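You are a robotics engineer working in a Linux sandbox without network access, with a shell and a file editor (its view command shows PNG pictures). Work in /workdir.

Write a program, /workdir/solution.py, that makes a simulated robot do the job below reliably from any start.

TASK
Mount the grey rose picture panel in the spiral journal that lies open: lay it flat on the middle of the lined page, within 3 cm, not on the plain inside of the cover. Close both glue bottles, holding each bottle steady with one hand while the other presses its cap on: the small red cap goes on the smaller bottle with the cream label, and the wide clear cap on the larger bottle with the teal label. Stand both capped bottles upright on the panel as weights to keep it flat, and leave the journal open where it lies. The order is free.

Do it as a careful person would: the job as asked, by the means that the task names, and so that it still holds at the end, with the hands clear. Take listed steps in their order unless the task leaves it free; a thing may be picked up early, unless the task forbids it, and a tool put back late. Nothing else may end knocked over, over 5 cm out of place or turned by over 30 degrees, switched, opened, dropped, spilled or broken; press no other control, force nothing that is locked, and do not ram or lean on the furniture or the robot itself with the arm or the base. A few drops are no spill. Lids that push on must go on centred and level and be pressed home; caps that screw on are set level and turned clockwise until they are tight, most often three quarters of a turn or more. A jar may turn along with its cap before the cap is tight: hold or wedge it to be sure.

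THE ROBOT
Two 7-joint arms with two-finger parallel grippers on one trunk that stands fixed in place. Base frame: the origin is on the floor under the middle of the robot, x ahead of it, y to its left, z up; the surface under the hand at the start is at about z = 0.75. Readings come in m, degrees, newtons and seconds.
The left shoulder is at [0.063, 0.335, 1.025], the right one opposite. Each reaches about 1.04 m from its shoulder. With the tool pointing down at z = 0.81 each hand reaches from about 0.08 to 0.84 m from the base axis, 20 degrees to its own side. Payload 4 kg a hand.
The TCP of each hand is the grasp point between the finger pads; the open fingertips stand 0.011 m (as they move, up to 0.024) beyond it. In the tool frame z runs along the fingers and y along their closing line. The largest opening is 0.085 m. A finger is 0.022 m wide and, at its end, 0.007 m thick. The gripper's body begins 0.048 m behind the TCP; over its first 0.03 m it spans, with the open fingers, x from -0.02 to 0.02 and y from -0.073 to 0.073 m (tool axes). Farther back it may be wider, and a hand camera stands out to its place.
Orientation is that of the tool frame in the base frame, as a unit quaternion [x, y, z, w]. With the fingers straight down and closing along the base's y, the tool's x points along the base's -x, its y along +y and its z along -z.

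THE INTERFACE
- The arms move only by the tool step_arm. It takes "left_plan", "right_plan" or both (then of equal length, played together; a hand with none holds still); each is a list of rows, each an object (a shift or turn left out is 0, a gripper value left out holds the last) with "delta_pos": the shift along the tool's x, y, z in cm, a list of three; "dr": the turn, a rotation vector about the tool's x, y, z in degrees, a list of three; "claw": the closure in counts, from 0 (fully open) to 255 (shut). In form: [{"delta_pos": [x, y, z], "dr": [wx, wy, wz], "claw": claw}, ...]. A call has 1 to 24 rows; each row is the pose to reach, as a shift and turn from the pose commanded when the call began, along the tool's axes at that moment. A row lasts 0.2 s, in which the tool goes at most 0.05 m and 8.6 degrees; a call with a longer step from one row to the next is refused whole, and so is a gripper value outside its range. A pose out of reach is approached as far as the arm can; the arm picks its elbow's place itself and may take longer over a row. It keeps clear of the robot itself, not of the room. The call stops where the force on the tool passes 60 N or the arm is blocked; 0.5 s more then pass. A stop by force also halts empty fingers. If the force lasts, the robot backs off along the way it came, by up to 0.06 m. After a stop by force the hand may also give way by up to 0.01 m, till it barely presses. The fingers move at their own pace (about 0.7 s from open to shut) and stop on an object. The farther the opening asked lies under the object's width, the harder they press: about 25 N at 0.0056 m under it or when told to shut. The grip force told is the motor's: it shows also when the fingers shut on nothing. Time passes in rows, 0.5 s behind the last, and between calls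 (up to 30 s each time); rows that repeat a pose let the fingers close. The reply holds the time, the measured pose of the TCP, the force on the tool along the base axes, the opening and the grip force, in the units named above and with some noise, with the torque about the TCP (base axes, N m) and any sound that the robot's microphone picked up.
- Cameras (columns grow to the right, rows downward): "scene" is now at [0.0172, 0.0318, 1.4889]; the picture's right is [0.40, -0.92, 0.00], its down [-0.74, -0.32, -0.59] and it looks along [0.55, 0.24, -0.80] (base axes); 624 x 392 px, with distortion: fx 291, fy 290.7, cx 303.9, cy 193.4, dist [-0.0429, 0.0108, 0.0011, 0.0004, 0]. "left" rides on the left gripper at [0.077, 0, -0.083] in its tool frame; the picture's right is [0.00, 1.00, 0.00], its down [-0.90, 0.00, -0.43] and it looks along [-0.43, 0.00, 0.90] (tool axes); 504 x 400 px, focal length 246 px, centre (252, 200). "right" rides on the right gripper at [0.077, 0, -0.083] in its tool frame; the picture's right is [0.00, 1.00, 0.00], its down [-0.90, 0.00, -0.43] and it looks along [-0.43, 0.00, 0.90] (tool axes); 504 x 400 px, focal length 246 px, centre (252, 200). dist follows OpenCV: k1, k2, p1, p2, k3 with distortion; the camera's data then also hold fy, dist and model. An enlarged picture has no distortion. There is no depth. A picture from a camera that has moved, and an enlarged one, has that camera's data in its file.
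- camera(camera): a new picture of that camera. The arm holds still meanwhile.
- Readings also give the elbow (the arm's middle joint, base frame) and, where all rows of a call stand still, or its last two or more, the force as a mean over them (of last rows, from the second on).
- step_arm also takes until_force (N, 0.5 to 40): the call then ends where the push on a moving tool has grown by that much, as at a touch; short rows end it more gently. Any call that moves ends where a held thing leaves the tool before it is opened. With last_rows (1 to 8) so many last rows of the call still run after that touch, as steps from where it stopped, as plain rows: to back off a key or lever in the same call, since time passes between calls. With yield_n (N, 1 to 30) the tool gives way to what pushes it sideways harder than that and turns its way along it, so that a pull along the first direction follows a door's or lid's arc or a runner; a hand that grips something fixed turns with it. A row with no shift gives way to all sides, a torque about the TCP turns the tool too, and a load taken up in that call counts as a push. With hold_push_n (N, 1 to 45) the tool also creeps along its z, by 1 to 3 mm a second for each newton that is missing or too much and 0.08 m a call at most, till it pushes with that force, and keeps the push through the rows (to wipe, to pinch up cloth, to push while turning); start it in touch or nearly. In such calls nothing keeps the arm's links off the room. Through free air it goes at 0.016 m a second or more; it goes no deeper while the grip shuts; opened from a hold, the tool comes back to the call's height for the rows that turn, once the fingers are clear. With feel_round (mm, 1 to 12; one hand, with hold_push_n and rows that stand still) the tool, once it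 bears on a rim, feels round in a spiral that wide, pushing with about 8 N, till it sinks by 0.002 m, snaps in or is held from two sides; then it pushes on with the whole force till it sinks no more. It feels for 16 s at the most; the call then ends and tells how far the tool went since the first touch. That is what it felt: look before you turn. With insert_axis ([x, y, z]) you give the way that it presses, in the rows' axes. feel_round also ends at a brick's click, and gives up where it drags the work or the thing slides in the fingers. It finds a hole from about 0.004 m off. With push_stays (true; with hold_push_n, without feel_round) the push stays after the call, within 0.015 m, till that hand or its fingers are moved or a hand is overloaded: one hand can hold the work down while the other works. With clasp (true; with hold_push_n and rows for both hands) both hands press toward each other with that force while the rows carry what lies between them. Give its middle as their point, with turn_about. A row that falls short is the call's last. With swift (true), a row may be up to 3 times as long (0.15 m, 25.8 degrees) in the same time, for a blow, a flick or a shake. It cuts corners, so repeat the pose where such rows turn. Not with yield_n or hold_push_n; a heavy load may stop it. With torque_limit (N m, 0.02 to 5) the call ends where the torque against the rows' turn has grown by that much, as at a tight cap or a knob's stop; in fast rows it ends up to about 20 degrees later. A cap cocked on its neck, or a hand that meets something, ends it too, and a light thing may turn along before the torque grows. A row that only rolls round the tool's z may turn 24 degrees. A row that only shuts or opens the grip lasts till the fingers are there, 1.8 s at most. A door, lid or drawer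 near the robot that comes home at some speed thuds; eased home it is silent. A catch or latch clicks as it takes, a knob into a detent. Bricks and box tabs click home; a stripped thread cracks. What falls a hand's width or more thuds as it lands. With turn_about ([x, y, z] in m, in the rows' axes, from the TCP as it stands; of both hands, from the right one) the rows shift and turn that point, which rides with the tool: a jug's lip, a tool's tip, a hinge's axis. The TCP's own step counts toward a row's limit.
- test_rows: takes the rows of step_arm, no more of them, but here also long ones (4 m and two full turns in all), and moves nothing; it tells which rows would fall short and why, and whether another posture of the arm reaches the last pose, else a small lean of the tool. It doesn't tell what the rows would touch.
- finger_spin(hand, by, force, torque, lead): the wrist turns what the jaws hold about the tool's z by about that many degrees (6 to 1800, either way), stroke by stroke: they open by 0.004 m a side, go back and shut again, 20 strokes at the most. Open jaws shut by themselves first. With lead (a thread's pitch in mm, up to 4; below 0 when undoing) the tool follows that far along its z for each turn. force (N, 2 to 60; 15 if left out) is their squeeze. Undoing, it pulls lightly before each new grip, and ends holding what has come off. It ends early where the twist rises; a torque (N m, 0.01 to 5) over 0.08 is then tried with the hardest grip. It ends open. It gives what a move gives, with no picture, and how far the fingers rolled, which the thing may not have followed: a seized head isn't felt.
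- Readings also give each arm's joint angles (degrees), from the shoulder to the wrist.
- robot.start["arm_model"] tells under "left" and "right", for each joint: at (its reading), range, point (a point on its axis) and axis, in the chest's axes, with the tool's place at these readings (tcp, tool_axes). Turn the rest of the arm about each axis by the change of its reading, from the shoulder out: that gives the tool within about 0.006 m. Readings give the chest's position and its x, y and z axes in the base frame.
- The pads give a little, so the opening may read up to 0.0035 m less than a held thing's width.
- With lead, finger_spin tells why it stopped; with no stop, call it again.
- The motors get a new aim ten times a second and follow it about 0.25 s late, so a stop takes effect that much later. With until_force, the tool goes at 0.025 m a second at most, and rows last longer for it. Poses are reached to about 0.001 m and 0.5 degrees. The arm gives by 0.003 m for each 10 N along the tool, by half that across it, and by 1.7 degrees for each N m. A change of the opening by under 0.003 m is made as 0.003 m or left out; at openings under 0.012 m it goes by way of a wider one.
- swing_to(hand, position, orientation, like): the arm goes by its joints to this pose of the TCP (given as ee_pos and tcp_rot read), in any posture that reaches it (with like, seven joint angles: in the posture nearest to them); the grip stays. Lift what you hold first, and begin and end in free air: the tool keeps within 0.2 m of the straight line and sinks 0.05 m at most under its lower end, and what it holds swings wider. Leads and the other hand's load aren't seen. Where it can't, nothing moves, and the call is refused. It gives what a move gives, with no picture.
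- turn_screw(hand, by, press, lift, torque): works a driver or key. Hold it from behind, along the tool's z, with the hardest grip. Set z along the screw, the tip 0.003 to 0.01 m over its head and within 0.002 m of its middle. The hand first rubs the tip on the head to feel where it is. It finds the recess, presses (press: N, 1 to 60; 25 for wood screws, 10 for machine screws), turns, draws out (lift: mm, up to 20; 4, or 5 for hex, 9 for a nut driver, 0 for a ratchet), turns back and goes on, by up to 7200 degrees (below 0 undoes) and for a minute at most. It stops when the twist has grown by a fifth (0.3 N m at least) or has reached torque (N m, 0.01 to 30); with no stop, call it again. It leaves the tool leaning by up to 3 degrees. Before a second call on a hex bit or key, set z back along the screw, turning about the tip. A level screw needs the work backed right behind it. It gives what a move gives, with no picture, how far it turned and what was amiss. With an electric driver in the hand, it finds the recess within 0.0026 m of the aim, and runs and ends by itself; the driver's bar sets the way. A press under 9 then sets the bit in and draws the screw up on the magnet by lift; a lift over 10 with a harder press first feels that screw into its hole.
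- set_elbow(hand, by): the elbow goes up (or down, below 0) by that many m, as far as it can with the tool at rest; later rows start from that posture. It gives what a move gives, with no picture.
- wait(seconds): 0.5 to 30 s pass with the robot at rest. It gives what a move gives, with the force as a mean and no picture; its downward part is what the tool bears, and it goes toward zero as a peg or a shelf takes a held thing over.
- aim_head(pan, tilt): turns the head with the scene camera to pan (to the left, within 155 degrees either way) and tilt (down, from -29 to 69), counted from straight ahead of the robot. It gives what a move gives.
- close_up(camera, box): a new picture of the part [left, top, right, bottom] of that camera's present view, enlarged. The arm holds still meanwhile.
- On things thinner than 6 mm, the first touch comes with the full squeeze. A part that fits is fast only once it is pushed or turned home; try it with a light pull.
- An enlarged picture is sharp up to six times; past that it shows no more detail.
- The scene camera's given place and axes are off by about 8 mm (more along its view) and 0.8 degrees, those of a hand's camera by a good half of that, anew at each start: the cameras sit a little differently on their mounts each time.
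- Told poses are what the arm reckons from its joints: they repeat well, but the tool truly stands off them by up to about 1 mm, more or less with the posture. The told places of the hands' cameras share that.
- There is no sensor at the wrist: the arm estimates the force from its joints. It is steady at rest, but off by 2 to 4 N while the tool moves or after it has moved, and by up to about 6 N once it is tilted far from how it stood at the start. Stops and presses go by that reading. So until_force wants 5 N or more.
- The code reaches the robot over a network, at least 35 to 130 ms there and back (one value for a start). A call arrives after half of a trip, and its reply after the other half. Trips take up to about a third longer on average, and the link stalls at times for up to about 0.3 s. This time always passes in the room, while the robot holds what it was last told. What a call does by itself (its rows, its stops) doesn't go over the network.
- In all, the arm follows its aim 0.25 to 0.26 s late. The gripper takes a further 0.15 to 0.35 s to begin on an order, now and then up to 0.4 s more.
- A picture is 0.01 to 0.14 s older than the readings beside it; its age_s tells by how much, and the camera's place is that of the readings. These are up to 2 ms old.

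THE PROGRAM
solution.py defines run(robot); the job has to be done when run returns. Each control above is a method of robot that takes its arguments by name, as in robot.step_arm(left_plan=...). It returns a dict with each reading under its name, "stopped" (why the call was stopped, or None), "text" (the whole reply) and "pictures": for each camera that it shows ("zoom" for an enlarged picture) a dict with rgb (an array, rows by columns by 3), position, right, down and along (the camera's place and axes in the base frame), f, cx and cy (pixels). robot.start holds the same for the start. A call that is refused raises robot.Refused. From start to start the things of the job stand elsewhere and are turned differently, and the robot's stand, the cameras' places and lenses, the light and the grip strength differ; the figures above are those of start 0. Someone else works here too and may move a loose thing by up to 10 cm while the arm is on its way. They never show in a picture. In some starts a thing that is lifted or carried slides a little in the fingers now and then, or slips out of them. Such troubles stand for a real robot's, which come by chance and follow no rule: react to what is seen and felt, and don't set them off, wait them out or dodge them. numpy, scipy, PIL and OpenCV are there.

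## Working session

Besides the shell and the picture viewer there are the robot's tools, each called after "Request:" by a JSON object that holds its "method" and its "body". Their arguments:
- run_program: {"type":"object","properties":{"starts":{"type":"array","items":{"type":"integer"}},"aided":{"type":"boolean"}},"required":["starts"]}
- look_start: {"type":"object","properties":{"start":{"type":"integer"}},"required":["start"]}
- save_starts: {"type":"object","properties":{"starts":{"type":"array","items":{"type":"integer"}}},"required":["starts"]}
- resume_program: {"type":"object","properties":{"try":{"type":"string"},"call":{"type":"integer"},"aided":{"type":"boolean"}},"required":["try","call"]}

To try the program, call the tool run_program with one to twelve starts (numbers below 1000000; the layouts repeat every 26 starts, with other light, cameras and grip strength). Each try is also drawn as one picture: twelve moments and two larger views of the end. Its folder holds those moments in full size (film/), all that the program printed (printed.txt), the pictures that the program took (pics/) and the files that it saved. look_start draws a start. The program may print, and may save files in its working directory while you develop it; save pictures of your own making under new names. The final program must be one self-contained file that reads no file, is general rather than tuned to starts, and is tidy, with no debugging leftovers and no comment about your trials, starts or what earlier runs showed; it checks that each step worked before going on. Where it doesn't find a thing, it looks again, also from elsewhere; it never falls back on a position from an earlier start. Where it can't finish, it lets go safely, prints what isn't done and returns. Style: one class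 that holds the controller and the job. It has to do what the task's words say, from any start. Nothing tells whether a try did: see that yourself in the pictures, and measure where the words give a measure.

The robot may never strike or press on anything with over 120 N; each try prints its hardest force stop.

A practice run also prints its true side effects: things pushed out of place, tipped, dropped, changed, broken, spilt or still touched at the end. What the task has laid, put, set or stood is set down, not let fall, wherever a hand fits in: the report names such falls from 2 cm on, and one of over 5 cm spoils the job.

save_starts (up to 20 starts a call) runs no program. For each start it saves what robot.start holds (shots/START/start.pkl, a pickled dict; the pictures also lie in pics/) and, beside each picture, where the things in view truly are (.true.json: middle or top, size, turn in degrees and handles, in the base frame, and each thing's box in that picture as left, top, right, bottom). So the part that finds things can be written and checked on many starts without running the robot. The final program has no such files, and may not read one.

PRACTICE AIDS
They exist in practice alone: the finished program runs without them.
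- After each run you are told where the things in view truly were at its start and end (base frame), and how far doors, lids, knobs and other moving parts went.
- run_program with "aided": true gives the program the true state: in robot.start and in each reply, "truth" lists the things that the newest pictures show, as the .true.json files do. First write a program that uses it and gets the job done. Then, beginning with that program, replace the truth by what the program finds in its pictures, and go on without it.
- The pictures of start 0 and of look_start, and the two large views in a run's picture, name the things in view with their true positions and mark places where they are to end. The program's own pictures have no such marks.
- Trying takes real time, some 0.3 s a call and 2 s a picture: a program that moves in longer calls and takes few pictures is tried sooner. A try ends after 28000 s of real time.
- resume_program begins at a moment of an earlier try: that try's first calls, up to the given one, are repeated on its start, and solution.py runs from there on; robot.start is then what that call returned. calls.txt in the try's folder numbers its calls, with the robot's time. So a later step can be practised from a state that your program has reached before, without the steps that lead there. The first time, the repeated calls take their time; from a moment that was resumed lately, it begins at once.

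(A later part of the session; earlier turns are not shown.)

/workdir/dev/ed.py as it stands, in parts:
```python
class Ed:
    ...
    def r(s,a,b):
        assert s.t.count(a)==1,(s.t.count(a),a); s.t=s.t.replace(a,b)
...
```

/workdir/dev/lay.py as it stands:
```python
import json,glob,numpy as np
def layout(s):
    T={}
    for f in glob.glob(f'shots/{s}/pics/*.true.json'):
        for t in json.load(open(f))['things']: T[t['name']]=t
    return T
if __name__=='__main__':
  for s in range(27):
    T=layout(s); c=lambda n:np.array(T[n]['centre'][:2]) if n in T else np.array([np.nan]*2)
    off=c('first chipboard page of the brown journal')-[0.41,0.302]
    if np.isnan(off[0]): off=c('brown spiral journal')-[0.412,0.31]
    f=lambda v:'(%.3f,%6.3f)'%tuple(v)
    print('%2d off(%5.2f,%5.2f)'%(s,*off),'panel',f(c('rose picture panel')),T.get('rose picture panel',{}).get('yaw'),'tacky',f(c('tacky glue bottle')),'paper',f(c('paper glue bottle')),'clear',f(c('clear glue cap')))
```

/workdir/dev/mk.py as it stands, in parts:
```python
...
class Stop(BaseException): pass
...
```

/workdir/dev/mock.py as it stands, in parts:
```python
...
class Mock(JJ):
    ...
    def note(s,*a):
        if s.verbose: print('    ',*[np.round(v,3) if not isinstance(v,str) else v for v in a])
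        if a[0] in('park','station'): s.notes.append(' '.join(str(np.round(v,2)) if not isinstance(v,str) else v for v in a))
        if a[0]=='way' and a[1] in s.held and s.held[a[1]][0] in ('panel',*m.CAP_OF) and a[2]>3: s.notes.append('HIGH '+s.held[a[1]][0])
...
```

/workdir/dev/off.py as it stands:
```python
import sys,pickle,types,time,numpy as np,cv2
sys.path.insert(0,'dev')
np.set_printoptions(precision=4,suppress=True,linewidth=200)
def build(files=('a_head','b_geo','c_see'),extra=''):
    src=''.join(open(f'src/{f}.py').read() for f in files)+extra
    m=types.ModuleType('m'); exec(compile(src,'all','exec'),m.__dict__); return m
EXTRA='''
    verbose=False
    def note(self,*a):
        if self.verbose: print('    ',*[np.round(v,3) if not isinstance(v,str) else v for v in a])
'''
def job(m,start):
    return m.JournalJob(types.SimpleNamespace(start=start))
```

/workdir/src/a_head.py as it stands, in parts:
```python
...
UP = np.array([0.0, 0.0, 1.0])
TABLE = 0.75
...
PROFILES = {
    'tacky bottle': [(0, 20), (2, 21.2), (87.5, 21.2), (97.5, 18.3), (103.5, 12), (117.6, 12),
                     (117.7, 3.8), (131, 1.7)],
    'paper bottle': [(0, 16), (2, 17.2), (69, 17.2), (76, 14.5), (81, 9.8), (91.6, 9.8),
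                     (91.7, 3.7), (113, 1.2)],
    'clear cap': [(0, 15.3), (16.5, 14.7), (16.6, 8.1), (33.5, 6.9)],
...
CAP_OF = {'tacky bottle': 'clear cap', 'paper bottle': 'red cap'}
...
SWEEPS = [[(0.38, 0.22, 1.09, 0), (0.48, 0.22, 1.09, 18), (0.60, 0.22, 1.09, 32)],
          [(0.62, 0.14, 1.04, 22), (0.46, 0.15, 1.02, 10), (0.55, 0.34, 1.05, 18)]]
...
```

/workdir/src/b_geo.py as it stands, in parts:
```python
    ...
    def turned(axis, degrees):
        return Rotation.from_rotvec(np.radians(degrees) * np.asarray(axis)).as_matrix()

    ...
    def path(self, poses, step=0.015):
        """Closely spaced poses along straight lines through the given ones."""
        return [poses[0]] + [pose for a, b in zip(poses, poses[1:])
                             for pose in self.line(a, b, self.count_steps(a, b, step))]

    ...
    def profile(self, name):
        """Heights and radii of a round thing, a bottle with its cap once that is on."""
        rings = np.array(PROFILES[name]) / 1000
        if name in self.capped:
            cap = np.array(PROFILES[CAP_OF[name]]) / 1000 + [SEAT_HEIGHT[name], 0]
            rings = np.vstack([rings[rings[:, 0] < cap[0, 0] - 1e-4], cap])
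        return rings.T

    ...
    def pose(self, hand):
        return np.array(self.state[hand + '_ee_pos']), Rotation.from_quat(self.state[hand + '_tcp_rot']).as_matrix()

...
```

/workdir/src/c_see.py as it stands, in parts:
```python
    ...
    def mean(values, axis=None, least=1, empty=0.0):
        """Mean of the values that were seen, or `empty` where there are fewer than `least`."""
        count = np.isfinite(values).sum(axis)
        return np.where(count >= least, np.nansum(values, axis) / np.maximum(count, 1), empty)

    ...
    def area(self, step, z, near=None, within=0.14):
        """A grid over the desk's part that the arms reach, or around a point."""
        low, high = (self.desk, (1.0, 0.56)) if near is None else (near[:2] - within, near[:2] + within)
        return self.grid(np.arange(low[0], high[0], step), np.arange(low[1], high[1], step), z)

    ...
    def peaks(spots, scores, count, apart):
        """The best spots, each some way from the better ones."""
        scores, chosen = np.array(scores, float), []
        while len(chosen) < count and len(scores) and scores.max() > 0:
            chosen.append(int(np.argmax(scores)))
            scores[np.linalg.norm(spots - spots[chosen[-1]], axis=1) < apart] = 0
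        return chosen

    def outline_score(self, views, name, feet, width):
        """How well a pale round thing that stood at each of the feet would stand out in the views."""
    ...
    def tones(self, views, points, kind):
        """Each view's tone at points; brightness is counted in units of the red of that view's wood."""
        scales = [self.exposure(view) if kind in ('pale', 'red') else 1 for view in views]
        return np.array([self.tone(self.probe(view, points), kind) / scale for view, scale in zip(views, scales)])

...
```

```bash
cd /workdir; cat dev/ed.py; python3 - <<'E'
import sys; sys.path.insert(0,'dev')
from ed import Ed
with Ed('c_see') as e:
    e.r("""            self.note(name, feet[k], scores[k], share, label, shoulder)
            if (label > 0.25) == (name == 'tacky bottle') and shoulder < 0.25 and share * scores[k] > best_score:
                best, best_score = pose, share * scores[k]
""","""            tones = self.tones(views, pose[0] + body, 'pale')
            filled = np.mean(tones[np.isfinite(tones)] > 0.45) > 0.88
            self.note(name, feet[k], scores[k], share, label, shoulder, filled)
            labelled = (label > 0.25) == (name == 'tacky bottle') and shoulder < 0.25
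            if filled and labelled and share * scores[k] > best_score:
                best, best_score = pose, share * scores[k]
""")
    e.r("""        scores = self.outline_score(views, name, feet, 0.003)
        best, best_score = None, 0.0
        for k in self.peaks(feet, scores, 4, 0.025):""","""        scores = self.outline_score(views, name, feet, 0.003)
        body = np.array([self.turned(UP, angle) @ [0.75 * radii[1], 0, 0.62 * top] for angle in range(0, 360, 30)])
        best, best_score = None, 0.0
        for k in self.peaks(feet, scores, 4, 0.025):""")
    e.r("""        top = self.profile(name)[0][-1]
        feet = self.area(0.003, TABLE, near).reshape(-1, 3)""","""        top, radius = np.array([PROFILES[name][-1][0], PROFILES[name][1][1]]) / 1000
        feet = self.area(0.003, TABLE, near).reshape(-1, 3)""")
    e.r("0.75 * radii[1]","0.75 * radius")
    e.r("""            tones = self.tones(views, pose[0] + body, 'pale')
            filled = np.mean(tones[np.isfinite(tones)] > 0.45) > 0.88
""","""            filled = self.share_over(self.tones(views, pose[0] + body, 'pale'), 0.45) > 0.88
""")
    e.r("""        return float(self.mean(np.where(np.isnan(tones), np.nan, np.array(tones) > 0.04)))
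""","""        return self.share_over(np.array(tones), 0.04)
""")
    e.r("""    @staticmethod
    def tone(colours, kind):""","""    @staticmethod
    def share_over(values, least):
        \"\"\"The share of the values seen that lie over a limit.\"\"\"
        return np.sum(values > least) / max(np.isfinite(values).sum(), 1)

    @staticmethod
    def tone(colours, kind):""")
with Ed('d_job') as e:
    e.r("zip(SWEEPS, (0.42, 0.25))","zip(SWEEPS, (0.42, 0.31))")
    e.r("""        self.things = {name: pose for name, pose in found.items() if pose}
""","""        self.unseen = {name: pose for name, pose in {**self.unseen, **self.things}.items()
                       if name in CAP_OF and not found[name]}
        self.things = {name: pose for name, pose in found.items() if pose}
""")
    e.r("< 0.016\n","< 0.02\n")
with Ed('b_geo') as e:
    e.r("""for name, pose in self.things.items() if name != 'panel' and name not in but]""","""for name, pose in {**self.unseen, **self.things}.items() if name != 'panel' and name not in but]""")
with Ed('a_head') as e:
    e.r("""        self.held = {} ""","""        self.unseen = {}      # name -> last pose, for bottles that the latest look did not show
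        self.held = {} """)
E
cat dev/mock.py | head -120
```

```text
class Ed:
    def __init__(s,f): s.p=f'/workdir/src/{f}.py' if '/' not in f else f; s.t=open(s.p).read()
    def __enter__(s): return s
    def __exit__(s,k,*a):
        if k is None: open(s.p,'w').write(s.t)
    def r(s,a,b):
        assert s.t.count(a)==1,(s.t.count(a),a); s.t=s.t.replace(a,b)
    def fn(s,name,new):
        """replace a whole method"""
        import re
        m=re.search(r'(?m)^(    @staticmethod\n)?    def '+name+r'\(.*\n(?:(?:     .*)?\n)*',s.t); assert m,name
        s.t=s.t[:m.start()]+(new.rstrip('\n')+'\n\n' if new else '')+s.t[m.end():]
import sys; sys.path.insert(0,'dev')
from off import *
from lay import layout
import traceback
from scipy.spatial.transform import Rotation as Rot
m=build(('a_head','b_geo','c_see','d_job')); JJ=m.JournalJob; UP=m.UP
class Refused(Exception): pass
class Mock(JJ):
    verbose=False
    def __init__(s,n,seed=None):
        st=pickle.load(open(f'shots/{n}/start.pkl','rb')); st.pop('pictures')
        JJ.__init__(s,types.SimpleNamespace(start=st,Refused=Refused)); s.state=dict(st); s.notes=[]; s.t=0; s.high=0
        T=layout(n); c=lambda k,z:np.r_[T[k]['centre'][:2],z]
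        off=c('clear glue cap',0)-[0.52,0.15,0]; s.off=off; I=np.eye(3)
        ax=s.turned(UP,-77)@[np.cos(0.1),0,-np.sin(0.1)]
        s.W={'panel':(c('rose picture panel',0.751),I),'tacky bottle':(c('tacky glue bottle',0.75),I),'paper bottle':(c('paper glue bottle',0.75),I),'clear cap':(c('clear glue cap',0.75),I),'red cap':(off+[0.811,0.241,0.759],s.along(ax))}
        if seed is not None:
            rng=np.random.default_rng(seed); k=list(s.W)[rng.integers(5)]
            for _ in range(100):
                p=s.W[k][0]+s.turned(UP,rng.uniform(0,360))[:,0]*rng.uniform(0.04,0.1); r=p-off; mg=0.07 if k=='panel' else 0.025
                if r[0]>0.26+mg and r[0]<0.88 and r[1]>-0.38+mg and not(r[0]<0.54+mg and r[1]>0.2-mg) and all(np.linalg.norm((p-q[0])[:2])>(0.11 if 'panel' in (k,o) else 0.06) for o,q in s.W.items() if o!=k):
                    s.W[k]=(p,s.W[k][1]); s.notes.append('moved %s %s'%(k,np.round(p[:2],2))); break
        s.things=dict(s.W)
    def note(s,*a):
        if s.verbose: print('    ',*[np.round(v,3) if not isinstance(v,str) else v for v in a])
        if a[0] in('park','station'): s.notes.append(' '.join(str(np.round(v,2)) if not isinstance(v,str) else v for v in a))
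        if a[0]=='way' and a[1] in s.held and s.held[a[1]][0] in ('panel',*m.CAP_OF) and a[2]>3: s.notes.append('HIGH '+s.held[a[1]][0])
    def checkpoint(s,*a): pass
    def debug_trouble(s): s.notes.append('TROUBLE '+traceback.format_exc().split('\n')[-2][-60:]); (s.verbose and traceback.print_exc()); raise KeyboardInterrupt
    def prepare(s):
        for h in m.SIDE: s.setp(h,s.lookout(h,m.HOME)); s.state[h+'_joint angles']=m.POSTURES['down']
    def setp(s,h,p): s.state[h+'_ee_pos']=p[0]; s.state[h+'_tcp_rot']=Rot.from_matrix(p[1]).as_quat()
    def call(s,c,**kw):
        s.state['stopped']=None; s.state['text']=''; 'feel_round' in kw and s.closed.add(s.held['right'][0])
        if c=='swing_to': s.t+=8; s.state[kw['hand']+'_joint angles']=kw['like']; s.setp(kw['hand'],(np.array(kw['position']),Rot.from_quat(kw['orientation']).as_matrix()))
        if c=='step_arm':
            for h in m.SIDE:
                if h+'_plan' in kw:
                    r=kw[h+'_plan'][-1]; s.t+=0.2*len(kw[h+'_plan'])+0.6; d=np.array(r.get('delta_pos',[0,0,0]))/100
                    if 'until_force' in kw: d=d*(1-0.012/max(np.linalg.norm(d),0.012)); s.state['stopped']='as was asked'
                    s.setp(h,s.chain(s.pose(h),(d,Rot.from_rotvec(r.get('dr',[0,0,0]),degrees=True).as_matrix())))
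                    if 'claw' in r: s.state[h+'_finger_gap']=float(np.interp(r['claw'],[0,60,110,150,170,205,255],[0.0853,0.0656,0.0484,0.035,0.028,0.0168,0.04 if h=='right' and s.pose(h)[0][2]>0.78 else 0.013]))
        return s.state
    def raise_elbow(s,h): pass
    def shift_cap(s,c):
        g=s.shifting_grasp(c)[0]; d=s.lying_grasp(c,g[1])[1] if g else 0; JJ.shift_cap(s,c); s.notes.append('shift d%.1f %s %.0f'%(d*1000,np.round(s.things[c][0][:2],2),s.bearing(s.things[c][1][:,2])))
    def look(s,*a): return None
    def check_red_cap(s): pass
    def lost(s,h): return False
    def look_again(s,h,n): return 0
    def lay_panel(s):
        JJ.lay_panel(s); s.things['panel']=s.raised(s.page,0.001)
    def survey(s):
        for h in m.SIDE: s.go_home(h)
        o=s.off; s.page=(o+[0.41,0.302,m.PAGE],s.turned(UP,-12)); s.desk=o[:2]+[0.28,-0.38]; s.lamp=o+[0.98,0.165,0.76]
        P=s.area(0.004,0.75); r=P-o; x,y=r[...,0],r[...,1]; box=lambda a,b,c,d:(x>a)&(x<b)&(y>c)&(y<d)
        occ=box(0.57,1,0.21,1)|box(0.57,0.62,-0.36,0.005)|box(0.68,0.72,-0.11,-0.06)|box(0.775,0.93,-0.26,-0.05)|(np.hypot(x-0.98,y-0.165)<0.085)|box(0.28,0.54,0.21,0.55)
        for k,p in s.things.items(): occ|=np.hypot(*(P-p[0])[...,:2].transpose(2,0,1))<(0.08 if k=='panel' else 0.03)
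        occ[0]=occ[:,0]=True; s.bare=cv2.distanceTransform((~occ).astype(np.uint8),cv2.DIST_L2,5)*0.004
if __name__=='__main__':
    Mock.verbose=len(sys.argv)>3; import io,contextlib
    for n in eval(sys.argv[1]):
      for seed in eval(sys.argv[2]):
        J=Mock(n,None if seed is None else 100*n+seed); t0=time.time()
        try:
            with contextlib.redirect_stdout(sys.stdout if Mock.verbose else io.StringIO()): J.run()
        except KeyboardInterrupt: pass
        if seed is None or J.undone() or any(k in ' '.join(J.notes) for k in('HIGH','SWING')): print(n,seed,'OK' if not J.undone() else 'FAIL','t%.0f cpu%.1f'%(J.t,time.time()-t0),'; '.join(J.notes))
```

```bash
cd /workdir; python3 - <<'E'
import sys; sys.path.insert(0,'dev')
from ed import Ed
with Ed('/workdir/dev/mock.py') as e:
    e.r("'feel_round' in kw and s.closed.add(s.held['right'][0])","kw.get('until_force')==14 and s.closed.add(s.held['right'][0])")
E
(python3 dev/mock.py 'range(0,13)' '[None]' > /tmp/m1.txt 2>&1 &) ; python3 dev/mock.py 'range(13,26)' '[None]' > /tmp/m2.txt 2>&1; sleep 5; cat /tmp/m1.txt /tmp/m2.txt | cut -c1-200
```

```text
0 None OK t254 cpu0.3 station [0.54 0.04 0.75] 70; shift d4.6 [0.68 0.16] -90; station [0.6  0.07 0.75] 80
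1 None OK t283 cpu0.3 park paper bottle; station [ 0.54 -0.01  0.75] 70; shift d4.6 [0.63 0.11] -90; station [0.57 0.02 0.75] 70
2 None OK t251 cpu0.3 station [0.5  0.   0.75] 70; shift d4.6 [0.68 0.11] -90; station [0.6  0.02 0.75] 70
3 None OK t310 cpu0.3 park tacky bottle; park paper bottle; station [0.49 0.04 0.75] 70; shift d5.4 [0.63 0.16] -90; station [0.55 0.07 0.75] 70
4 None OK t289 cpu0.3 park paper bottle; station [ 0.54 -0.01  0.75] 70; shift d4.6 [0.63 0.11] -90; station [0.57 0.02 0.75] 70
5 None OK t257 cpu0.4 station [0.51 0.07 0.75] 70; shift d4.6 [0.73 0.16] -90; station [0.65 0.07 0.75] 80
6 None OK t254 cpu0.3 station [0.54 0.04 0.75] 70; shift d4.6 [0.68 0.16] -90; station [0.6  0.07 0.75] 80
7 None OK t257 cpu0.3 station [0.59 0.04 0.75] 55; shift d4.6 [0.73 0.16] -90; station [0.65 0.07 0.75] 80
8 None OK t260 cpu0.3 station [ 0.54 -0.01  0.75] 70; shift d4.6 [0.68 0.11] -90; station [0.6  0.02 0.75] 70
9 None OK t291 cpu0.5 park paper bottle; station [ 0.54 -0.08  0.75] 70; shift d4.6 [0.68 0.06] -90; station [ 0.62 -0.03  0.75] 70
10 None OK t260 cpu0.5 station [ 0.49 -0.06  0.75] 70; shift d5.4 [0.63 0.06] -90; station [ 0.55 -0.02  0.75] 70
11 None OK t290 cpu0.5 park paper bottle; station [ 0.49 -0.01  0.75] 70; shift d5.4 [0.58 0.11] -90; station [0.52 0.02 0.75] 70
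12 None OK t258 cpu0.3 station [ 0.49 -0.01  0.75] 70; shift d5.4 [0.63 0.11] -90; station [0.57 0.02 0.75] 70
13 None OK t246 cpu0.3 station [ 0.59 -0.01  0.75] 55; shift d4.6 [0.6  0.11] -90; station [0.68 0.   0.75] 80
14 None OK t256 cpu0.3 station [ 0.54 -0.03  0.75] 70; shift d4.6 [0.68 0.11] -90; station [0.62 0.   0.75] 70
15 None OK t256 cpu0.3 station [ 0.54 -0.01  0.75] 70; shift d4.6 [0.71 0.11] -90; station [0.6  0.   0.75] 70
16 None OK t258 cpu0.3 station [ 0.54 -0.01  0.75] 70; shift d4.6 [0.68 0.11] -90; station [0.6  0.02 0.75] 70
17 None OK t287 cpu0.3 park paper bottle; station [ 0.54 -0.01  0.75] 70; shift d4.6 [0.7  0.11] -90; station [0.58 0.03 0.75] 70
18 None OK t267 cpu0.3 park paper bottle; station [ 0.54 -0.06  0.75] 70; shift d4.6 [0.68 0.06] -90; station [ 0.62 -0.03  0.75] 70
19 None OK t261 cpu0.3 station [0.46 0.   0.75] 85; shift d4.6 [0.68 0.11] -90; station [0.6  0.02 0.75] 70
20 None OK t254 cpu0.3 station [ 0.54 -0.01  0.75] 70; shift d4.6 [0.65 0.11] -90; station [0.58 0.02 0.75] 70
21 None OK t256 cpu0.3 station [0.47 0.04 0.75] 85; shift d5.4 [0.63 0.16] -90; station [0.55 0.07 0.75] 70
22 None OK t250 cpu0.3 station [ 0.49 -0.01  0.75] 70; shift d5.4 [0.69 0.11] -90; station [0.55 0.02 0.75] 70
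23 None OK t252 cpu0.3 station [ 0.54 -0.01  0.75] 70; shift d4.6 [0.68 0.11] -90; station [0.6  0.02 0.75] 70
24 None OK t251 cpu0.3 station [0.54 0.04 0.75] 70; shift d4.6 [0.68 0.16] -90; station [0.62 0.05 0.75] 80
25 None OK t274 cpu0.3 park paper bottle; station [ 0.49 -0.01  0.75] 70; shift d5.4 [0.58 0.11] -90; station [0.52 0.02 0.75] 70
```

```bash
cd /workdir; cp -r src src_022; python3 - <<'E'
import sys; sys.path.insert(0,'dev')
from ed import Ed
with Ed('/workdir/dev/mk.py') as e:
    e.r("class Stop(BaseException): pass\n","class Stop(BaseException): pass\nROUNDS = 9\n")
E
python3 dev/mk.py dev
```

```text
1519 lines
```

Request:
{"method": "run_program", "body": {"starts": [14,18,22,23,24,25], "aided": true}}

```text
start 14: the program crashed; ended at 22 s after 14 calls; force stops 0; side effects: none; picture: runs/023_start14/film.png
truly, at the start (base frame, m): rose picture panel middle [0.425, -0.152, 0.751], turned -90.0 degrees; first chipboard page of the brown journal middle [0.41, 0.252, 0.765], turned to -0.0 degrees (shut 0.0, open 180.0); paper glue bottle middle [0.571, 0.061, 0.806], turned -117.0 degrees; tacky glue bottle middle [0.749, 0.109, 0.815], turned -170.0 degrees; bone folder middle [0.595, -0.133, 0.752], turned 82.0 degrees; eraser middle [0.7, -0.135, 0.756], turned -70.0 degrees; pencil middle [0.575, -0.32, 0.754], turned -87.0 degrees; clear glue cap middle [0.52, 0.1, 0.767], turned -90.0 degrees; second chipboard page of the brown journal middle [0.411, 0.252, 0.762], turned to -0.0 degrees (shut 0.0, open 180.0); third chipboard page of the brown journal middle [0.411, 0.252, 0.76], turned to -0.0 degrees (shut 0.0, open 180.0); fourth chipboard page of the brown journal middle [0.41, 0.252, 0.758],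 turned to -0.0 degrees (shut 0.0, open 180.0); fifth chipboard page of the brown journal middle [0.411, 0.252, 0.756], turned to -0.0 degrees (shut 0.0, open 180.0); sixth chipboard page of the brown journal middle [0.411, 0.252, 0.753], turned to -0.0 degrees (shut 0.0, open 180.0); brown spiral journal middle [0.412, 0.26, 0.761], turned -102.0 degrees; brown journal cover middle [0.442, 0.401, 0.751], turned to 180.0 degrees (shut 0.0, open 180.0); hot glue gun middle [0.854, -0.216, 0.77], turned 90.0 degrees
truly, at the end (base frame, m): rose picture panel middle [0.425, -0.152, 0.751], turned -90.0 degrees; first chipboard page of the brown journal middle [0.41, 0.252, 0.765], turned to -0.0 degrees (shut 0.0, open 180.0); paper glue bottle middle [0.571, 0.061, 0.806], turned -117.0 degrees; tacky glue bottle middle [0.749, 0.109, 0.815], turned -170.0 degrees; bone folder middle [0.595, -0.133, 0.752], turned 82.0 degrees; pencil middle [0.575, -0.32, 0.754], turned -87.0 degrees; small pale pink paper rose middle [0.716, 0.249, 0.759], turned 89.0 degrees; ivory paper rosebud middle [0.706, 0.274, 0.757], turned -12.0 degrees; clear glue cap middle [0.52, 0.1, 0.767], turned -90.0 degrees; eraser middle [0.7, -0.135, 0.756], turned -70.0 degrees; small pale pink paper rose middle [0.728, 0.278, 0.759], turned -120.0 degrees; pale pink paper rosebud middle [0.739, 0.258, 0.758], turned 155.0 degrees; small pale pink paper rose middle [0.75, 0.238, 0.759], turned 96.0 degrees; small pale pink paper rose middle [0.747, 0.288, 0.764], turned 119.0 degrees; lamp shade middle [0.942, 0.085, 1.064], turned to 0.0 degrees (shut -35.0, open 20.0); medium pale pink paper rose middle [0.76, 0.266, 0.76], turned -117.0 degrees
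truly, parts that move: first chipboard page of the brown journal turns from 0 (shut) to 180 (open) degrees: -0 at the start, -0 to -0 on the way, -0 at the end; second chipboard page of the brown journal turns from 0 (shut) to 180 (open) degrees: -0 at the start, -0 to -0 on the way, -0 at the end; third chipboard page of the brown journal turns from 0 (shut) to 180 (open) degrees: -0 at the start, -0 to -0 on the way, -0 at the end; fourth chipboard page of the brown journal turns from 0 (shut) to 180 (open) degrees: -0 at the start, -0 to -0 on the way, -0 at the end; fifth chipboard page of the brown journal turns from 0 (shut) to 180 (open) degrees: -0 at the start, -0 to -0 on the way, -0 at the end; sixth chipboard page of the brown journal turns from 0 (shut) to 180 (open) degrees: -0 at the start, -0 to -0 on the way, -0 at the end; brown journal cover turns from 0 (shut) to 180 (open) degrees: 180 at the start, 180 to 180 on the way, 180 at the end; lamp shade turns from -35 (shut) to 20 (open) degrees: 0 at the start, 0 to 0 on the way, 0 at the end
Traceback (most recent call last):
numpy._core._exceptions._UFuncOutputCastingError: Cannot cast ufunc 'multiply' output from dtype('float64') to dtype('bool') with casting rule 'same_kind'

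During handling of the above exception, another exception occurred:

Traceback (most recent call last):
  File "solution.py", line 1517, in run
    job.run()
    ~~~~~~~^^
  File "solution.py", line 1462, in run
    self.survey()
    ~~~~~~~~~~~^^
  File "solution.py", line 919, in survey
    found[name] = found.get(name) or self.find(name, views, None, least)
                                     ~~~~~~~~~^^^^^^^^^^^^^^^^^^^^^^^^^^
  File "solution.py", line 873, in find
    return on_journal or self.find_bottle(views, name, near, least)
                         ~~~~~~~~~~~~~~~~^^^^^^^^^^^^^^^^^^^^^^^^^^
  File "solution.py", line 678, in find_bottle
    self.note(name, feet[k], scores[k], share, label, shoulder, filled)
    ~~~~~~~~~^^^^^^^^^^^^^^^^^^^^^^^^^^^^^^^^^^^^^^^^^^^^^^^^^^^^^^^^^^
  File "solution.py", line 1487, in note
    self.say(*[v if isinstance(v, (str, type(None))) else np.round(v, 3) for v in a])
                                                          ~~~~~~~~^^^^^^
numpy._core._exceptions._UFuncOutputCastingError: Cannot cast ufunc 'multiply' output from dtype('float64') to dtype('bool') with casting rule 'same_kind'

start 18: the program crashed; ended at 22 s after 14 calls; force stops 0; side effects: none; picture: runs/023_start18/film.png
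truly, at the start (base frame, m): rose picture panel middle [0.343, -0.364, 0.751], turned -90.0 degrees; first chipboard page of the brown journal middle [0.41, 0.202, 0.765], turned to -0.0 degrees (shut 0.0, open 180.0); paper glue bottle middle [0.68, -0.038, 0.806], turned 15.0 degrees; tacky glue bottle middle [0.715, 0.028, 0.815], turned -18.0 degrees; clear glue cap middle [0.52, 0.05, 0.767], turned -90.0 degrees; second chipboard page of the brown journal middle [0.41, 0.202, 0.762], turned to -0.0 degrees (shut 0.0, open 180.0); third chipboard page of the brown journal middle [0.411, 0.202, 0.76], turned to -0.0 degrees (shut 0.0, open 180.0); fourth chipboard page of the brown journal middle [0.41, 0.202, 0.758], turned to -0.0 degrees (shut 0.0, open 180.0); fifth chipboard page of the brown journal middle [0.41, 0.202, 0.756], turned to -0.0 degrees (shut 0.0, open 180.0); sixth chipboard page of the brown journal middle [0.411, 0.202, 0.753], turned to -0.0 degrees (shut 0.0, open 180.0); brown spiral journal middle [0.412, 0.21, 0.761], turned -102.0 degrees; brown journal cover middle [0.442, 0.351, 0.751], turned to 180.0 degrees (shut 0.0, open 180.0); bone folder middle [0.595, -0.183, 0.752], turned 82.0 degrees; small pale pink paper rose middle [0.716, 0.199, 0.759], turned 89.0 degrees; ivory paper rosebud middle [0.706, 0.224, 0.757], turned -12.0 degrees; small pale pink paper rose middle [0.728, 0.228, 0.759], turned -120.0 degrees
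truly, at the end (base frame, m): rose picture panel middle [0.343, -0.364, 0.751], turned -90.0 degrees; first chipboard page of the brown journal middle [0.41, 0.202, 0.765], turned to -0.0 degrees (shut 0.0, open 180.0); paper glue bottle middle [0.68, -0.038, 0.806], turned 15.0 degrees; tacky glue bottle middle [0.715, 0.028, 0.815], turned -18.0 degrees; bone folder middle [0.595, -0.183, 0.752], turned 82.0 degrees; ivory paper rosebud middle [0.706, 0.224, 0.757], turned -12.0 degrees; eraser middle [0.7, -0.185, 0.756], turned -70.0 degrees; small pale pink paper rose middle [0.716, 0.199, 0.759], turned 89.0 degrees; small pale pink paper rose middle [0.728, 0.228, 0.759], turned -120.0 degrees; small pale pink paper rose middle [0.747, 0.238, 0.764], turned 119.0 degrees; pale pink paper rosebud middle [0.739, 0.208, 0.758], turned 155.0 degrees; small pale pink paper rose middle [0.75, 0.188, 0.759], turned 96.0 degrees; pencil middle [0.575, -0.37, 0.754], turned -87.0 degrees; medium pale pink paper rose middle [0.76, 0.216, 0.76], turned -117.0 degrees; small ivory paper rose middle [0.763, 0.246, 0.758], turned 30.0 degrees; small pale pink paper rose middle [0.779, 0.235, 0.762], turned -142.0 degrees
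truly, parts that move: first chipboard page of the brown journal turns from 0 (shut) to 180 (open) degrees: -0 at the start, -0 to -0 on the way, -0 at the end; second chipboard page of the brown journal turns from 0 (shut) to 180 (open) degrees: -0 at the start, -0 to -0 on the way, -0 at the end; third chipboard page of the brown journal turns from 0 (shut) to 180 (open) degrees: -0 at the start, -0 to -0 on the way, -0 at the end; fourth chipboard page of the brown journal turns from 0 (shut) to 180 (open) degrees: -0 at the start, -0 to -0 on the way, -0 at the end; fifth chipboard page of the brown journal turns from 0 (shut) to 180 (open) degrees: -0 at the start, -0 to -0 on the way, -0 at the end; sixth chipboard page of the brown journal turns from 0 (shut) to 180 (open) degrees: -0 at the start, -0 to -0 on the way, -0 at the end; brown journal cover turns from 0 (shut) to 180 (open) degrees: 180 at the start, 180 to 180 on the way, 180 at the end
Traceback (most recent call last):
numpy._core._exceptions._UFuncOutputCastingError: Cannot cast ufunc 'multiply' output from dtype('float64') to dtype('bool') with casting rule 'same_kind'

During handling of the above exception, another exception occurred:

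Traceback (most recent call last):
  File "solution.py", line 1517, in run
    job.run()
    ~~~~~~~^^
  File "solution.py", line 1462, in run
    self.survey()
    ~~~~~~~~~~~^^
  File "solution.py", line 919, in survey
    found[name] = found.get(name) or self.find(name, views, None, least)
                                     ~~~~~~~~~^^^^^^^^^^^^^^^^^^^^^^^^^^
  File "solution.py", line 873, in find
    return on_journal or self.find_bottle(views, name, near, least)
                         ~~~~~~~~~~~~~~~~^^^^^^^^^^^^^^^^^^^^^^^^^^
  File "solution.py", line 678, in find_bottle
    self.note(name, feet[k], scores[k], share, label, shoulder, filled)
    ~~~~~~~~~^^^^^^^^^^^^^^^^^^^^^^^^^^^^^^^^^^^^^^^^^^^^^^^^^^^^^^^^^^
  File "solution.py", line 1487, in note
    self.say(*[v if isinstance(v, (str, type(None))) else np.round(v, 3) for v in a])
                                                          ~~~~~~~~^^^^^^
numpy._core._exceptions._UFuncOutputCastingError: Cannot cast ufunc 'multiply' output from dtype('float64') to dtype('bool') with casting rule 'same_kind'

start 22: the program crashed; ended at 18 s after 13 calls; force stops 0; side effects: none; picture: runs/023_start22/film.png
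truly, at the start (base frame, m): rose picture panel middle [0.361, -0.312, 0.751], turned -90.0 degrees; first chipboard page of the brown journal middle [0.36, 0.252, 0.765], turned to -0.0 degrees (shut 0.0, open 180.0); paper glue bottle middle [0.583, 0.075, 0.806], turned 157.0 degrees; tacky glue bottle middle [0.756, 0.007, 0.815], turned 22.0 degrees; clear glue cap middle [0.47, 0.1, 0.767], turned -90.0 degrees; second chipboard page of the brown journal middle [0.361, 0.252, 0.762], turned to -0.0 degrees (shut 0.0, open 180.0); third chipboard page of the brown journal middle [0.361, 0.252, 0.76], turned to -0.0 degrees (shut 0.0, open 180.0); fourth chipboard page of the brown journal middle [0.36, 0.252, 0.758], turned to -0.0 degrees (shut 0.0, open 180.0); fifth chipboard page of the brown journal middle [0.361, 0.252, 0.756], turned to -0.0 degrees (shut 0.0, open 180.0); sixth chipboard page of the brown journal middle [0.361, 0.252, 0.753], turned to -0.0 degrees (shut 0.0, open 180.0); brown spiral journal middle [0.362, 0.26, 0.761], turned -102.0 degrees; pencil middle [0.525, -0.32, 0.754], turned -87.0 degrees; bone folder middle [0.545, -0.133, 0.752], turned 82.0 degrees; small pale pink paper rose middle [0.666, 0.249, 0.759], turned 89.0 degrees; ivory paper rosebud middle [0.656, 0.274, 0.757], turned -12.0 degrees; brown journal cover middle [0.392, 0.401, 0.751], turned to 180.0 degrees (shut 0.0, open 180.0)
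truly, at the end (base frame, m): rose picture panel middle [0.361, -0.312, 0.751], turned -90.0 degrees; first chipboard page of the brown journal middle [0.36, 0.252, 0.765], turned to -0.0 degrees (shut 0.0, open 180.0); paper glue bottle middle [0.583, 0.075, 0.806], turned 157.0 degrees; tacky glue bottle middle [0.756, 0.007, 0.815], turned 22.0 degrees; lamp shade middle [0.892, 0.085, 1.064], turned to 0.0 degrees (shut -35.0, open 20.0); small pale pink paper rose middle [0.666, 0.249, 0.759], turned 89.0 degrees; ivory paper rosebud middle [0.656, 0.274, 0.757], turned -12.0 degrees; small pale pink paper rose middle [0.678, 0.278, 0.759], turned -120.0 degrees; pale pink paper rosebud middle [0.689, 0.258, 0.758], turned 155.0 degrees; small pale pink paper rose middle [0.7, 0.238, 0.759], turned 96.0 degrees; small pale pink paper rose middle [0.697, 0.288, 0.764], turned 119.0 degrees; eraser middle [0.65, -0.135, 0.756], turned -70.0 degrees; medium pale pink paper rose middle [0.71, 0.266, 0.76], turned -117.0 degrees; bone folder middle [0.545, -0.133, 0.752], turned 82.0 degrees; small ivory paper rose middle [0.713, 0.296, 0.758], turned 30.0 degrees; small pale pink paper rose middle [0.729, 0.285, 0.762], turned -142.0 degrees
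truly, parts that move: first chipboard page of the brown journal turns from 0 (shut) to 180 (open) degrees: -0 at the start, -0 to -0 on the way, -0 at the end; second chipboard page of the brown journal turns from 0 (shut) to 180 (open) degrees: -0 at the start, -0 to -0 on the way, -0 at the end; third chipboard page of the brown journal turns from 0 (shut) to 180 (open) degrees: -0 at the start, -0 to -0 on the way, -0 at the end; fourth chipboard page of the brown journal turns from 0 (shut) to 180 (open) degrees: -0 at the start, -0 to -0 on the way, -0 at the end; fifth chipboard page of the brown journal turns from 0 (shut) to 180 (open) degrees: -0 at the start, -0 to -0 on the way, -0 at the end; sixth chipboard page of the brown journal turns from 0 (shut) to 180 (open) degrees: -0 at the start, -0 to -0 on the way, -0 at the end; brown journal cover turns from 0 (shut) to 180 (open) degrees: 180 at the start, 180 to 180 on the way, 180 at the end; lamp shade turns from -35 (shut) to 20 (open) degrees: 0 at the start, 0 to 0 on the way, 0 at the end
Traceback (most recent call last):
numpy._core._exceptions._UFuncOutputCastingError: Cannot cast ufunc 'multiply' output from dtype('float64') to dtype('bool') with casting rule 'same_kind'

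During handling of the above exception, another exception occurred:

Traceback (most recent call last):
  File "solution.py", line 1517, in run
    job.run()
    ~~~~~~~^^
  File "solution.py", line 1462, in run
    self.survey()
    ~~~~~~~~~~~^^
  File "solution.py", line 919, in survey
    found[name] = found.get(name) or self.find(name, views, None, least)
                                     ~~~~~~~~~^^^^^^^^^^^^^^^^^^^^^^^^^^
  File "solution.py", line 873, in find
    return on_journal or self.find_bottle(views, name, near, least)
                         ~~~~~~~~~~~~~~~~^^^^^^^^^^^^^^^^^^^^^^^^^^
  File "solution.py", line 678, in find_bottle
    self.note(name, feet[k], scores[k], share, label, shoulder, filled)
    ~~~~~~~~~^^^^^^^^^^^^^^^^^^^^^^^^^^^^^^^^^^^^^^^^^^^^^^^^^^^^^^^^^^
  File "solution.py", line 1487, in note
    self.say(*[v if isinstance(v, (str, type(None))) else np.round(v, 3) for v in a])
                                                          ~~~~~~~~^^^^^^
numpy._core._exceptions._UFuncOutputCastingError: Cannot cast ufunc 'multiply' output from dtype('float64') to dtype('bool') with casting rule 'same_kind'

start 23: the program crashed; ended at 22 s after 14 calls; force stops 0; side effects: none; picture: runs/023_start23/film.png
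truly, at the start (base frame, m): rose picture panel middle [0.38, -0.183, 0.751], turned -90.0 degrees; first chipboard page of the brown journal middle [0.41, 0.252, 0.765], turned to -0.0 degrees (shut 0.0, open 180.0); paper glue bottle middle [0.724, -0.043, 0.806], turned -44.0 degrees; tacky glue bottle middle [0.713, 0.069, 0.815], turned 66.0 degrees; bone folder middle [0.595, -0.133, 0.752], turned 82.0 degrees; pencil middle [0.575, -0.32, 0.754], turned -87.0 degrees; second chipboard page of the brown journal middle [0.411, 0.252, 0.762], turned to -0.0 degrees (shut 0.0, open 180.0); fourth chipboard page of the brown journal middle [0.41, 0.252, 0.758], turned to -0.0 degrees (shut 0.0, open 180.0); eraser middle [0.7, -0.135, 0.756], turned -70.0 degrees; brown spiral journal middle [0.412, 0.26, 0.761], turned -102.0 degrees; clear glue cap middle [0.52, 0.1, 0.767], turned -90.0 degrees; brown journal cover middle [0.442, 0.401, 0.751], turned to 180.0 degrees (shut 0.0, open 180.0); hot glue gun middle [0.854, -0.216, 0.77], turned 90.0 degrees; glue gun trigger middle [0.849, -0.212, 0.77], slid to -0.0 (shut 0.0, open 0.012); glazed drip tile middle [0.85, -0.2, 0.753], turned -90.0 degrees; ivory paper rosebud middle [0.706, 0.274, 0.757], turned -12.0 degrees
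truly, at the end (base frame, m): rose picture panel middle [0.38, -0.183, 0.751], turned -90.0 degrees; first chipboard page of the brown journal middle [0.41, 0.252, 0.765], turned to -0.0 degrees (shut 0.0, open 180.0); paper glue bottle middle [0.724, -0.043, 0.806], turned -44.0 degrees; tacky glue bottle middle [0.713, 0.069, 0.815], turned 66.0 degrees; bone folder middle [0.595, -0.133, 0.752], turned 82.0 degrees; pencil middle [0.575, -0.32, 0.754], turned -87.0 degrees; small pale pink paper rose middle [0.716, 0.249, 0.759], turned 89.0 degrees; ivory paper rosebud middle [0.706, 0.274, 0.757], turned -12.0 degrees; clear glue cap middle [0.52, 0.1, 0.767], turned -90.0 degrees; eraser middle [0.7, -0.135, 0.756], turned -70.0 degrees; small pale pink paper rose middle [0.728, 0.278, 0.759], turned -120.0 degrees; pale pink paper rosebud middle [0.739, 0.258, 0.758], turned 155.0 degrees; small pale pink paper rose middle [0.75, 0.238, 0.759], turned 96.0 degrees; small pale pink paper rose middle [0.747, 0.288, 0.764], turned 119.0 degrees; lamp shade middle [0.942, 0.085, 1.064], turned to 0.0 degrees (shut -35.0, open 20.0); medium pale pink paper rose middle [0.76, 0.266, 0.76], turned -117.0 degrees
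truly, parts that move: first chipboard page of the brown journal turns from 0 (shut) to 180 (open) degrees: -0 at the start, -0 to -0 on the way, -0 at the end; second chipboard page of the brown journal turns from 0 (shut) to 180 (open) degrees: -0 at the start, -0 to -0 on the way, -0 at the end; fourth chipboard page of the brown journal turns from 0 (shut) to 180 (open) degrees: -0 at the start, -0 to -0 on the way, -0 at the end; brown journal cover turns from 0 (shut) to 180 (open) degrees: 180 at the start, 180 to 180 on the way, 180 at the end; glue gun trigger slides from 0 (shut) to 12 (open) mm: -0 at the start, -0 to -0 on the way, -0 at the end; third chipboard page of the brown journal turns from 0 (shut) to 180 (open) degrees: -0 at the start, -0 to -0 on the way, -0 at the end; fifth chipboard page of the brown journal turns from 0 (shut) to 180 (open) degrees: -0 at the start, -0 to -0 on the way, -0 at the end; sixth chipboard page of the brown journal turns from 0 (shut) to 180 (open) degrees: -0 at the start, -0 to -0 on the way, -0 at the end
Traceback (most recent call last):
numpy._core._exceptions._UFuncOutputCastingError: Cannot cast ufunc 'multiply' output from dtype('float64') to dtype('bool') with casting rule 'same_kind'

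During handling of the above exception, another exception occurred:

Traceback (most recent call last):
  File "solution.py", line 1517, in run
    job.run()
    ~~~~~~~^^
  File "solution.py", line 1462, in run
    self.survey()
    ~~~~~~~~~~~^^
  File "solution.py", line 919, in survey
    found[name] = found.get(name) or self.find(name, views, None, least)
                                     ~~~~~~~~~^^^^^^^^^^^^^^^^^^^^^^^^^^
  File "solution.py", line 873, in find
    return on_journal or self.find_bottle(views, name, near, least)
                         ~~~~~~~~~~~~~~~~^^^^^^^^^^^^^^^^^^^^^^^^^^
  File "solution.py", line 678, in find_bottle
    self.note(name, feet[k], scores[k], share, label, shoulder, filled)
    ~~~~~~~~~^^^^^^^^^^^^^^^^^^^^^^^^^^^^^^^^^^^^^^^^^^^^^^^^^^^^^^^^^^
  File "solution.py", line 1487, in note
    self.say(*[v if isinstance(v, (str, type(None))) else np.round(v, 3) for v in a])
                                                          ~~~~~~~~^^^^^^
numpy._core._exceptions._UFuncOutputCastingError: Cannot cast ufunc 'multiply' output from dtype('float64') to dtype('bool') with casting rule 'same_kind'

start 24: the program crashed; ended at 23 s after 14 calls; force stops 0; side effects: none; picture: runs/023_start24/film.png
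truly, at the start (base frame, m): rose picture panel middle [0.364, -0.196, 0.751], turned -90.0 degrees; first chipboard page of the brown journal middle [0.41, 0.302, 0.765], turned to -0.0 degrees (shut 0.0, open 180.0); paper glue bottle middle [0.591, 0.111, 0.806], turned -165.0 degrees; tacky glue bottle middle [0.81, 0.091, 0.815], turned 131.0 degrees; clear glue cap middle [0.52, 0.15, 0.767], turned -90.0 degrees; second chipboard page of the brown journal middle [0.411, 0.302, 0.762], turned to -0.0 degrees (shut 0.0, open 180.0); third chipboard page of the brown journal middle [0.411, 0.302, 0.76], turned to -0.0 degrees (shut 0.0, open 180.0); fourth chipboard page of the brown journal middle [0.41, 0.302, 0.758], turned to -0.0 degrees (shut 0.0, open 180.0); fifth chipboard page of the brown journal middle [0.411, 0.302, 0.756], turned to -0.0 degrees (shut 0.0, open 180.0); sixth chipboard page of the brown journal middle [0.411, 0.302, 0.753], turned to -0.0 degrees (shut 0.0, open 180.0); brown spiral journal middle [0.412, 0.31, 0.761], turned -102.0 degrees; small pale pink paper rose middle [0.716, 0.299, 0.759], turned 89.0 degrees; ivory paper rosebud middle [0.706, 0.324, 0.757], turned -12.0 degrees; brown journal cover middle [0.442, 0.451, 0.751], turned to 180.0 degrees (shut 0.0, open 180.0); small pale pink paper rose middle [0.728, 0.328, 0.759], turned -120.0 degrees; pale pink paper rosebud middle [0.739, 0.308, 0.758], turned 155.0 degrees
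truly, at the end (base frame, m): rose picture panel middle [0.364, -0.196, 0.751], turned -90.0 degrees; first chipboard page of the brown journal middle [0.41, 0.302, 0.765], turned to -0.0 degrees (shut 0.0, open 180.0); paper glue bottle middle [0.591, 0.111, 0.806], turned -165.0 degrees; tacky glue bottle middle [0.81, 0.091, 0.815], turned 131.0 degrees; pencil middle [0.575, -0.27, 0.754], turned -87.0 degrees; clear glue cap middle [0.52, 0.15, 0.767], turned -90.0 degrees; lamp shade middle [0.942, 0.135, 1.064], turned to 0.0 degrees (shut -35.0, open 20.0); small pale pink paper rose middle [0.716, 0.299, 0.759], turned 89.0 degrees; bone folder middle [0.595, -0.083, 0.752], turned 82.0 degrees; ivory paper rosebud middle [0.706, 0.324, 0.757], turned -12.0 degrees; small pale pink paper rose middle [0.75, 0.288, 0.759], turned 96.0 degrees; small pale pink paper rose middle [0.728, 0.328, 0.759], turned -120.0 degrees; pale pink paper rosebud middle [0.739, 0.308, 0.758], turned 155.0 degrees; glue gun switch middle [0.815, -0.195, 0.786], slid to 0.0 (shut 0.0, open 0.007); eraser middle [0.7, -0.085, 0.756], turned -70.0 degrees; small pale pink paper rose middle [0.747, 0.338, 0.764], turned 119.0 degrees
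truly, parts that move: first chipboard page of the brown journal turns from 0 (shut) to 180 (open) degrees: -0 at the start, -0 to -0 on the way, -0 at the end; second chipboard page of the brown journal turns from 0 (shut) to 180 (open) degrees: -0 at the start, -0 to -0 on the way, -0 at the end; third chipboard page of the brown journal turns from 0 (shut) to 180 (open) degrees: -0 at the start, -0 to -0 on the way, -0 at the end; fourth chipboard page of the brown journal turns from 0 (shut) to 180 (open) degrees: -0 at the start, -0 to -0 on the way, -0 at the end; fifth chipboard page of the brown journal turns from 0 (shut) to 180 (open) degrees: -0 at the start, -0 to -0 on the way, -0 at the end; sixth chipboard page of the brown journal turns from 0 (shut) to 180 (open) degrees: -0 at the start, -0 to -0 on the way, -0 at the end; brown journal cover turns from 0 (shut) to 180 (open) degrees: 180 at the start, 180 to 180 on the way, 180 at the end; lamp shade turns from -35 (shut) to 20 (open) degrees: 0 at the start, 0 to 0 on the way, 0 at the end
Traceback (most recent call last):
numpy._core._exceptions._UFuncOutputCastingError: Cannot cast ufunc 'multiply' output from dtype('float64') to dtype('bool') with casting rule 'same_kind'

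During handling of the above exception, another exception occurred:

Traceback (most recent call last):
  File "solution.py", line 1517, in run
    job.run()
    ~~~~~~~^^
  File "solution.py", line 1462, in run
    self.survey()
    ~~~~~~~~~~~^^
  File "solution.py", line 919, in survey
    found[name] = found.get(name) or self.find(name, views, None, least)
                                     ~~~~~~~~~^^^^^^^^^^^^^^^^^^^^^^^^^^
  File "solution.py", line 873, in find
    return on_journal or self.find_bottle(views, name, near, least)
                         ~~~~~~~~~~~~~~~~^^^^^^^^^^^^^^^^^^^^^^^^^^
  File "solution.py", line 678, in find_bottle
    self.note(name, feet[k], scores[k], share, label, shoulder, filled)
    ~~~~~~~~~^^^^^^^^^^^^^^^^^^^^^^^^^^^^^^^^^^^^^^^^^^^^^^^^^^^^^^^^^^
  File "solution.py", line 1487, in note
    self.say(*[v if isinstance(v, (str, type(None))) else np.round(v, 3) for v in a])
                                                          ~~~~~~~~^^^^^^
numpy._core._exceptions._UFuncOutputCastingError: Cannot cast ufunc 'multiply' output from dtype('float64') to dtype('bool') with casting rule 'same_kind'

start 25: the program crashed; ended at 22 s after 14 calls; force stops 0; side effects: none; picture: runs/023_start25/film.png
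truly, at the start (base frame, m): rose picture panel middle [0.294, -0.157, 0.751], turned -90.0 degrees; first chipboard page of the brown journal middle [0.36, 0.252, 0.765], turned to -0.0 degrees (shut 0.0, open 180.0); paper glue bottle middle [0.644, -0.049, 0.806], turned 153.0 degrees; tacky glue bottle middle [0.717, -0.057, 0.815], turned -128.0 degrees; clear glue cap middle [0.47, 0.1, 0.767], turned -90.0 degrees; second chipboard page of the brown journal middle [0.361, 0.252, 0.762], turned to -0.0 degrees (shut 0.0, open 180.0); third chipboard page of the brown journal middle [0.361, 0.252, 0.76], turned to -0.0 degrees (shut 0.0, open 180.0); fourth chipboard page of the brown journal middle [0.36, 0.252, 0.758], turned to -0.0 degrees (shut 0.0, open 180.0); fifth chipboard page of the brown journal middle [0.361, 0.252, 0.756], turned to -0.0 degrees (shut 0.0, open 180.0); sixth chipboard page of the brown journal middle [0.361, 0.252, 0.753], turned to -0.0 degrees (shut 0.0, open 180.0); brown spiral journal middle [0.362, 0.26, 0.761], turned -102.0 degrees; bone folder middle [0.545, -0.133, 0.752], turned 82.0 degrees; brown journal cover middle [0.392, 0.401, 0.751], turned to 180.0 degrees (shut 0.0, open 180.0); small pale pink paper rose middle [0.666, 0.249, 0.759], turned 89.0 degrees; ivory paper rosebud middle [0.656, 0.274, 0.757], turned -12.0 degrees; pencil middle [0.525, -0.32, 0.754], turned -87.0 degrees
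truly, at the end (base frame, m): rose picture panel middle [0.294, -0.157, 0.751], turned -90.0 degrees; first chipboard page of the brown journal middle [0.36, 0.252, 0.765], turned to -0.0 degrees (shut 0.0, open 180.0); paper glue bottle middle [0.644, -0.049, 0.806], turned 153.0 degrees; tacky glue bottle middle [0.717, -0.057, 0.815], turned -128.0 degrees; lamp shade middle [0.892, 0.085, 1.064], turned to 0.0 degrees (shut -35.0, open 20.0); small pale pink paper rose middle [0.666, 0.249, 0.759], turned 89.0 degrees; ivory paper rosebud middle [0.656, 0.274, 0.757], turned -12.0 degrees; small pale pink paper rose middle [0.678, 0.278, 0.759], turned -120.0 degrees; pale pink paper rosebud middle [0.689, 0.258, 0.758], turned 155.0 degrees; small pale pink paper rose middle [0.7, 0.238, 0.759], turned 96.0 degrees; glue gun switch middle [0.765, -0.245, 0.786], slid to 0.0 (shut 0.0, open 0.007); small pale pink paper rose middle [0.697, 0.288, 0.764], turned 119.0 degrees; eraser middle [0.65, -0.135, 0.756], turned -70.0 degrees; bone folder middle [0.545, -0.133, 0.752], turned 82.0 degrees; medium pale pink paper rose middle [0.71, 0.266, 0.76], turned -117.0 degrees; pencil middle [0.525, -0.32, 0.754], turned -87.0 degrees
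truly, parts that move: first chipboard page of the brown journal turns from 0 (shut) to 180 (open) degrees: -0 at the start, -0 to -0 on the way, -0 at the end; second chipboard page of the brown journal turns from 0 (shut) to 180 (open) degrees: -0 at the start, -0 to -0 on the way, -0 at the end; third chipboard page of the brown journal turns from 0 (shut) to 180 (open) degrees: -0 at the start, -0 to -0 on the way, -0 at the end; fourth chipboard page of the brown journal turns from 0 (shut) to 180 (open) degrees: -0 at the start, -0 to -0 on the way, -0 at the end; fifth chipboard page of the brown journal turns from 0 (shut) to 180 (open) degrees: -0 at the start, -0 to -0 on the way, -0 at the end; sixth chipboard page of the brown journal turns from 0 (shut) to 180 (open) degrees: -0 at the start, -0 to -0 on the way, -0 at the end; brown journal cover turns from 0 (shut) to 180 (open) degrees: 180 at the start, 180 to 180 on the way, 180 at the end; lamp shade turns from -35 (shut) to 20 (open) degrees: 0 at the start, 0 to 0 on the way, 0 at the end
Traceback (most recent call last):
numpy._core._exceptions._UFuncOutputCastingError: Cannot cast ufunc 'multiply' output from dtype('float64') to dtype('bool') with casting rule 'same_kind'

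During handling of the above exception, another exception occurred:

Traceback (most recent call last):
  File "solution.py", line 1517, in run
    job.run()
    ~~~~~~~^^
  File "solution.py", line 1462, in run
    self.survey()
    ~~~~~~~~~~~^^
  File "solution.py", line 919, in survey
    found[name] = found.get(name) or self.find(name, views, None, least)
                                     ~~~~~~~~~^^^^^^^^^^^^^^^^^^^^^^^^^^
  File "solution.py", line 873, in find
    return on_journal or self.find_bottle(views, name, near, least)
                         ~~~~~~~~~~~~~~~~^^^^^^^^^^^^^^^^^^^^^^^^^^
  File "solution.py", line 678, in find_bottle
    self.note(name, feet[k], scores[k], share, label, shoulder, filled)
    ~~~~~~~~~^^^^^^^^^^^^^^^^^^^^^^^^^^^^^^^^^^^^^^^^^^^^^^^^^^^^^^^^^^
  File "solution.py", line 1487, in note
    self.say(*[v if isinstance(v, (str, type(None))) else np.round(v, 3) for v in a])
                                                          ~~~~~~~~^^^^^^
numpy._core._exceptions._UFuncOutputCastingError: Cannot cast ufunc 'multiply' output from dtype('float64') to dtype('bool') with casting rule 'same_kind'
```

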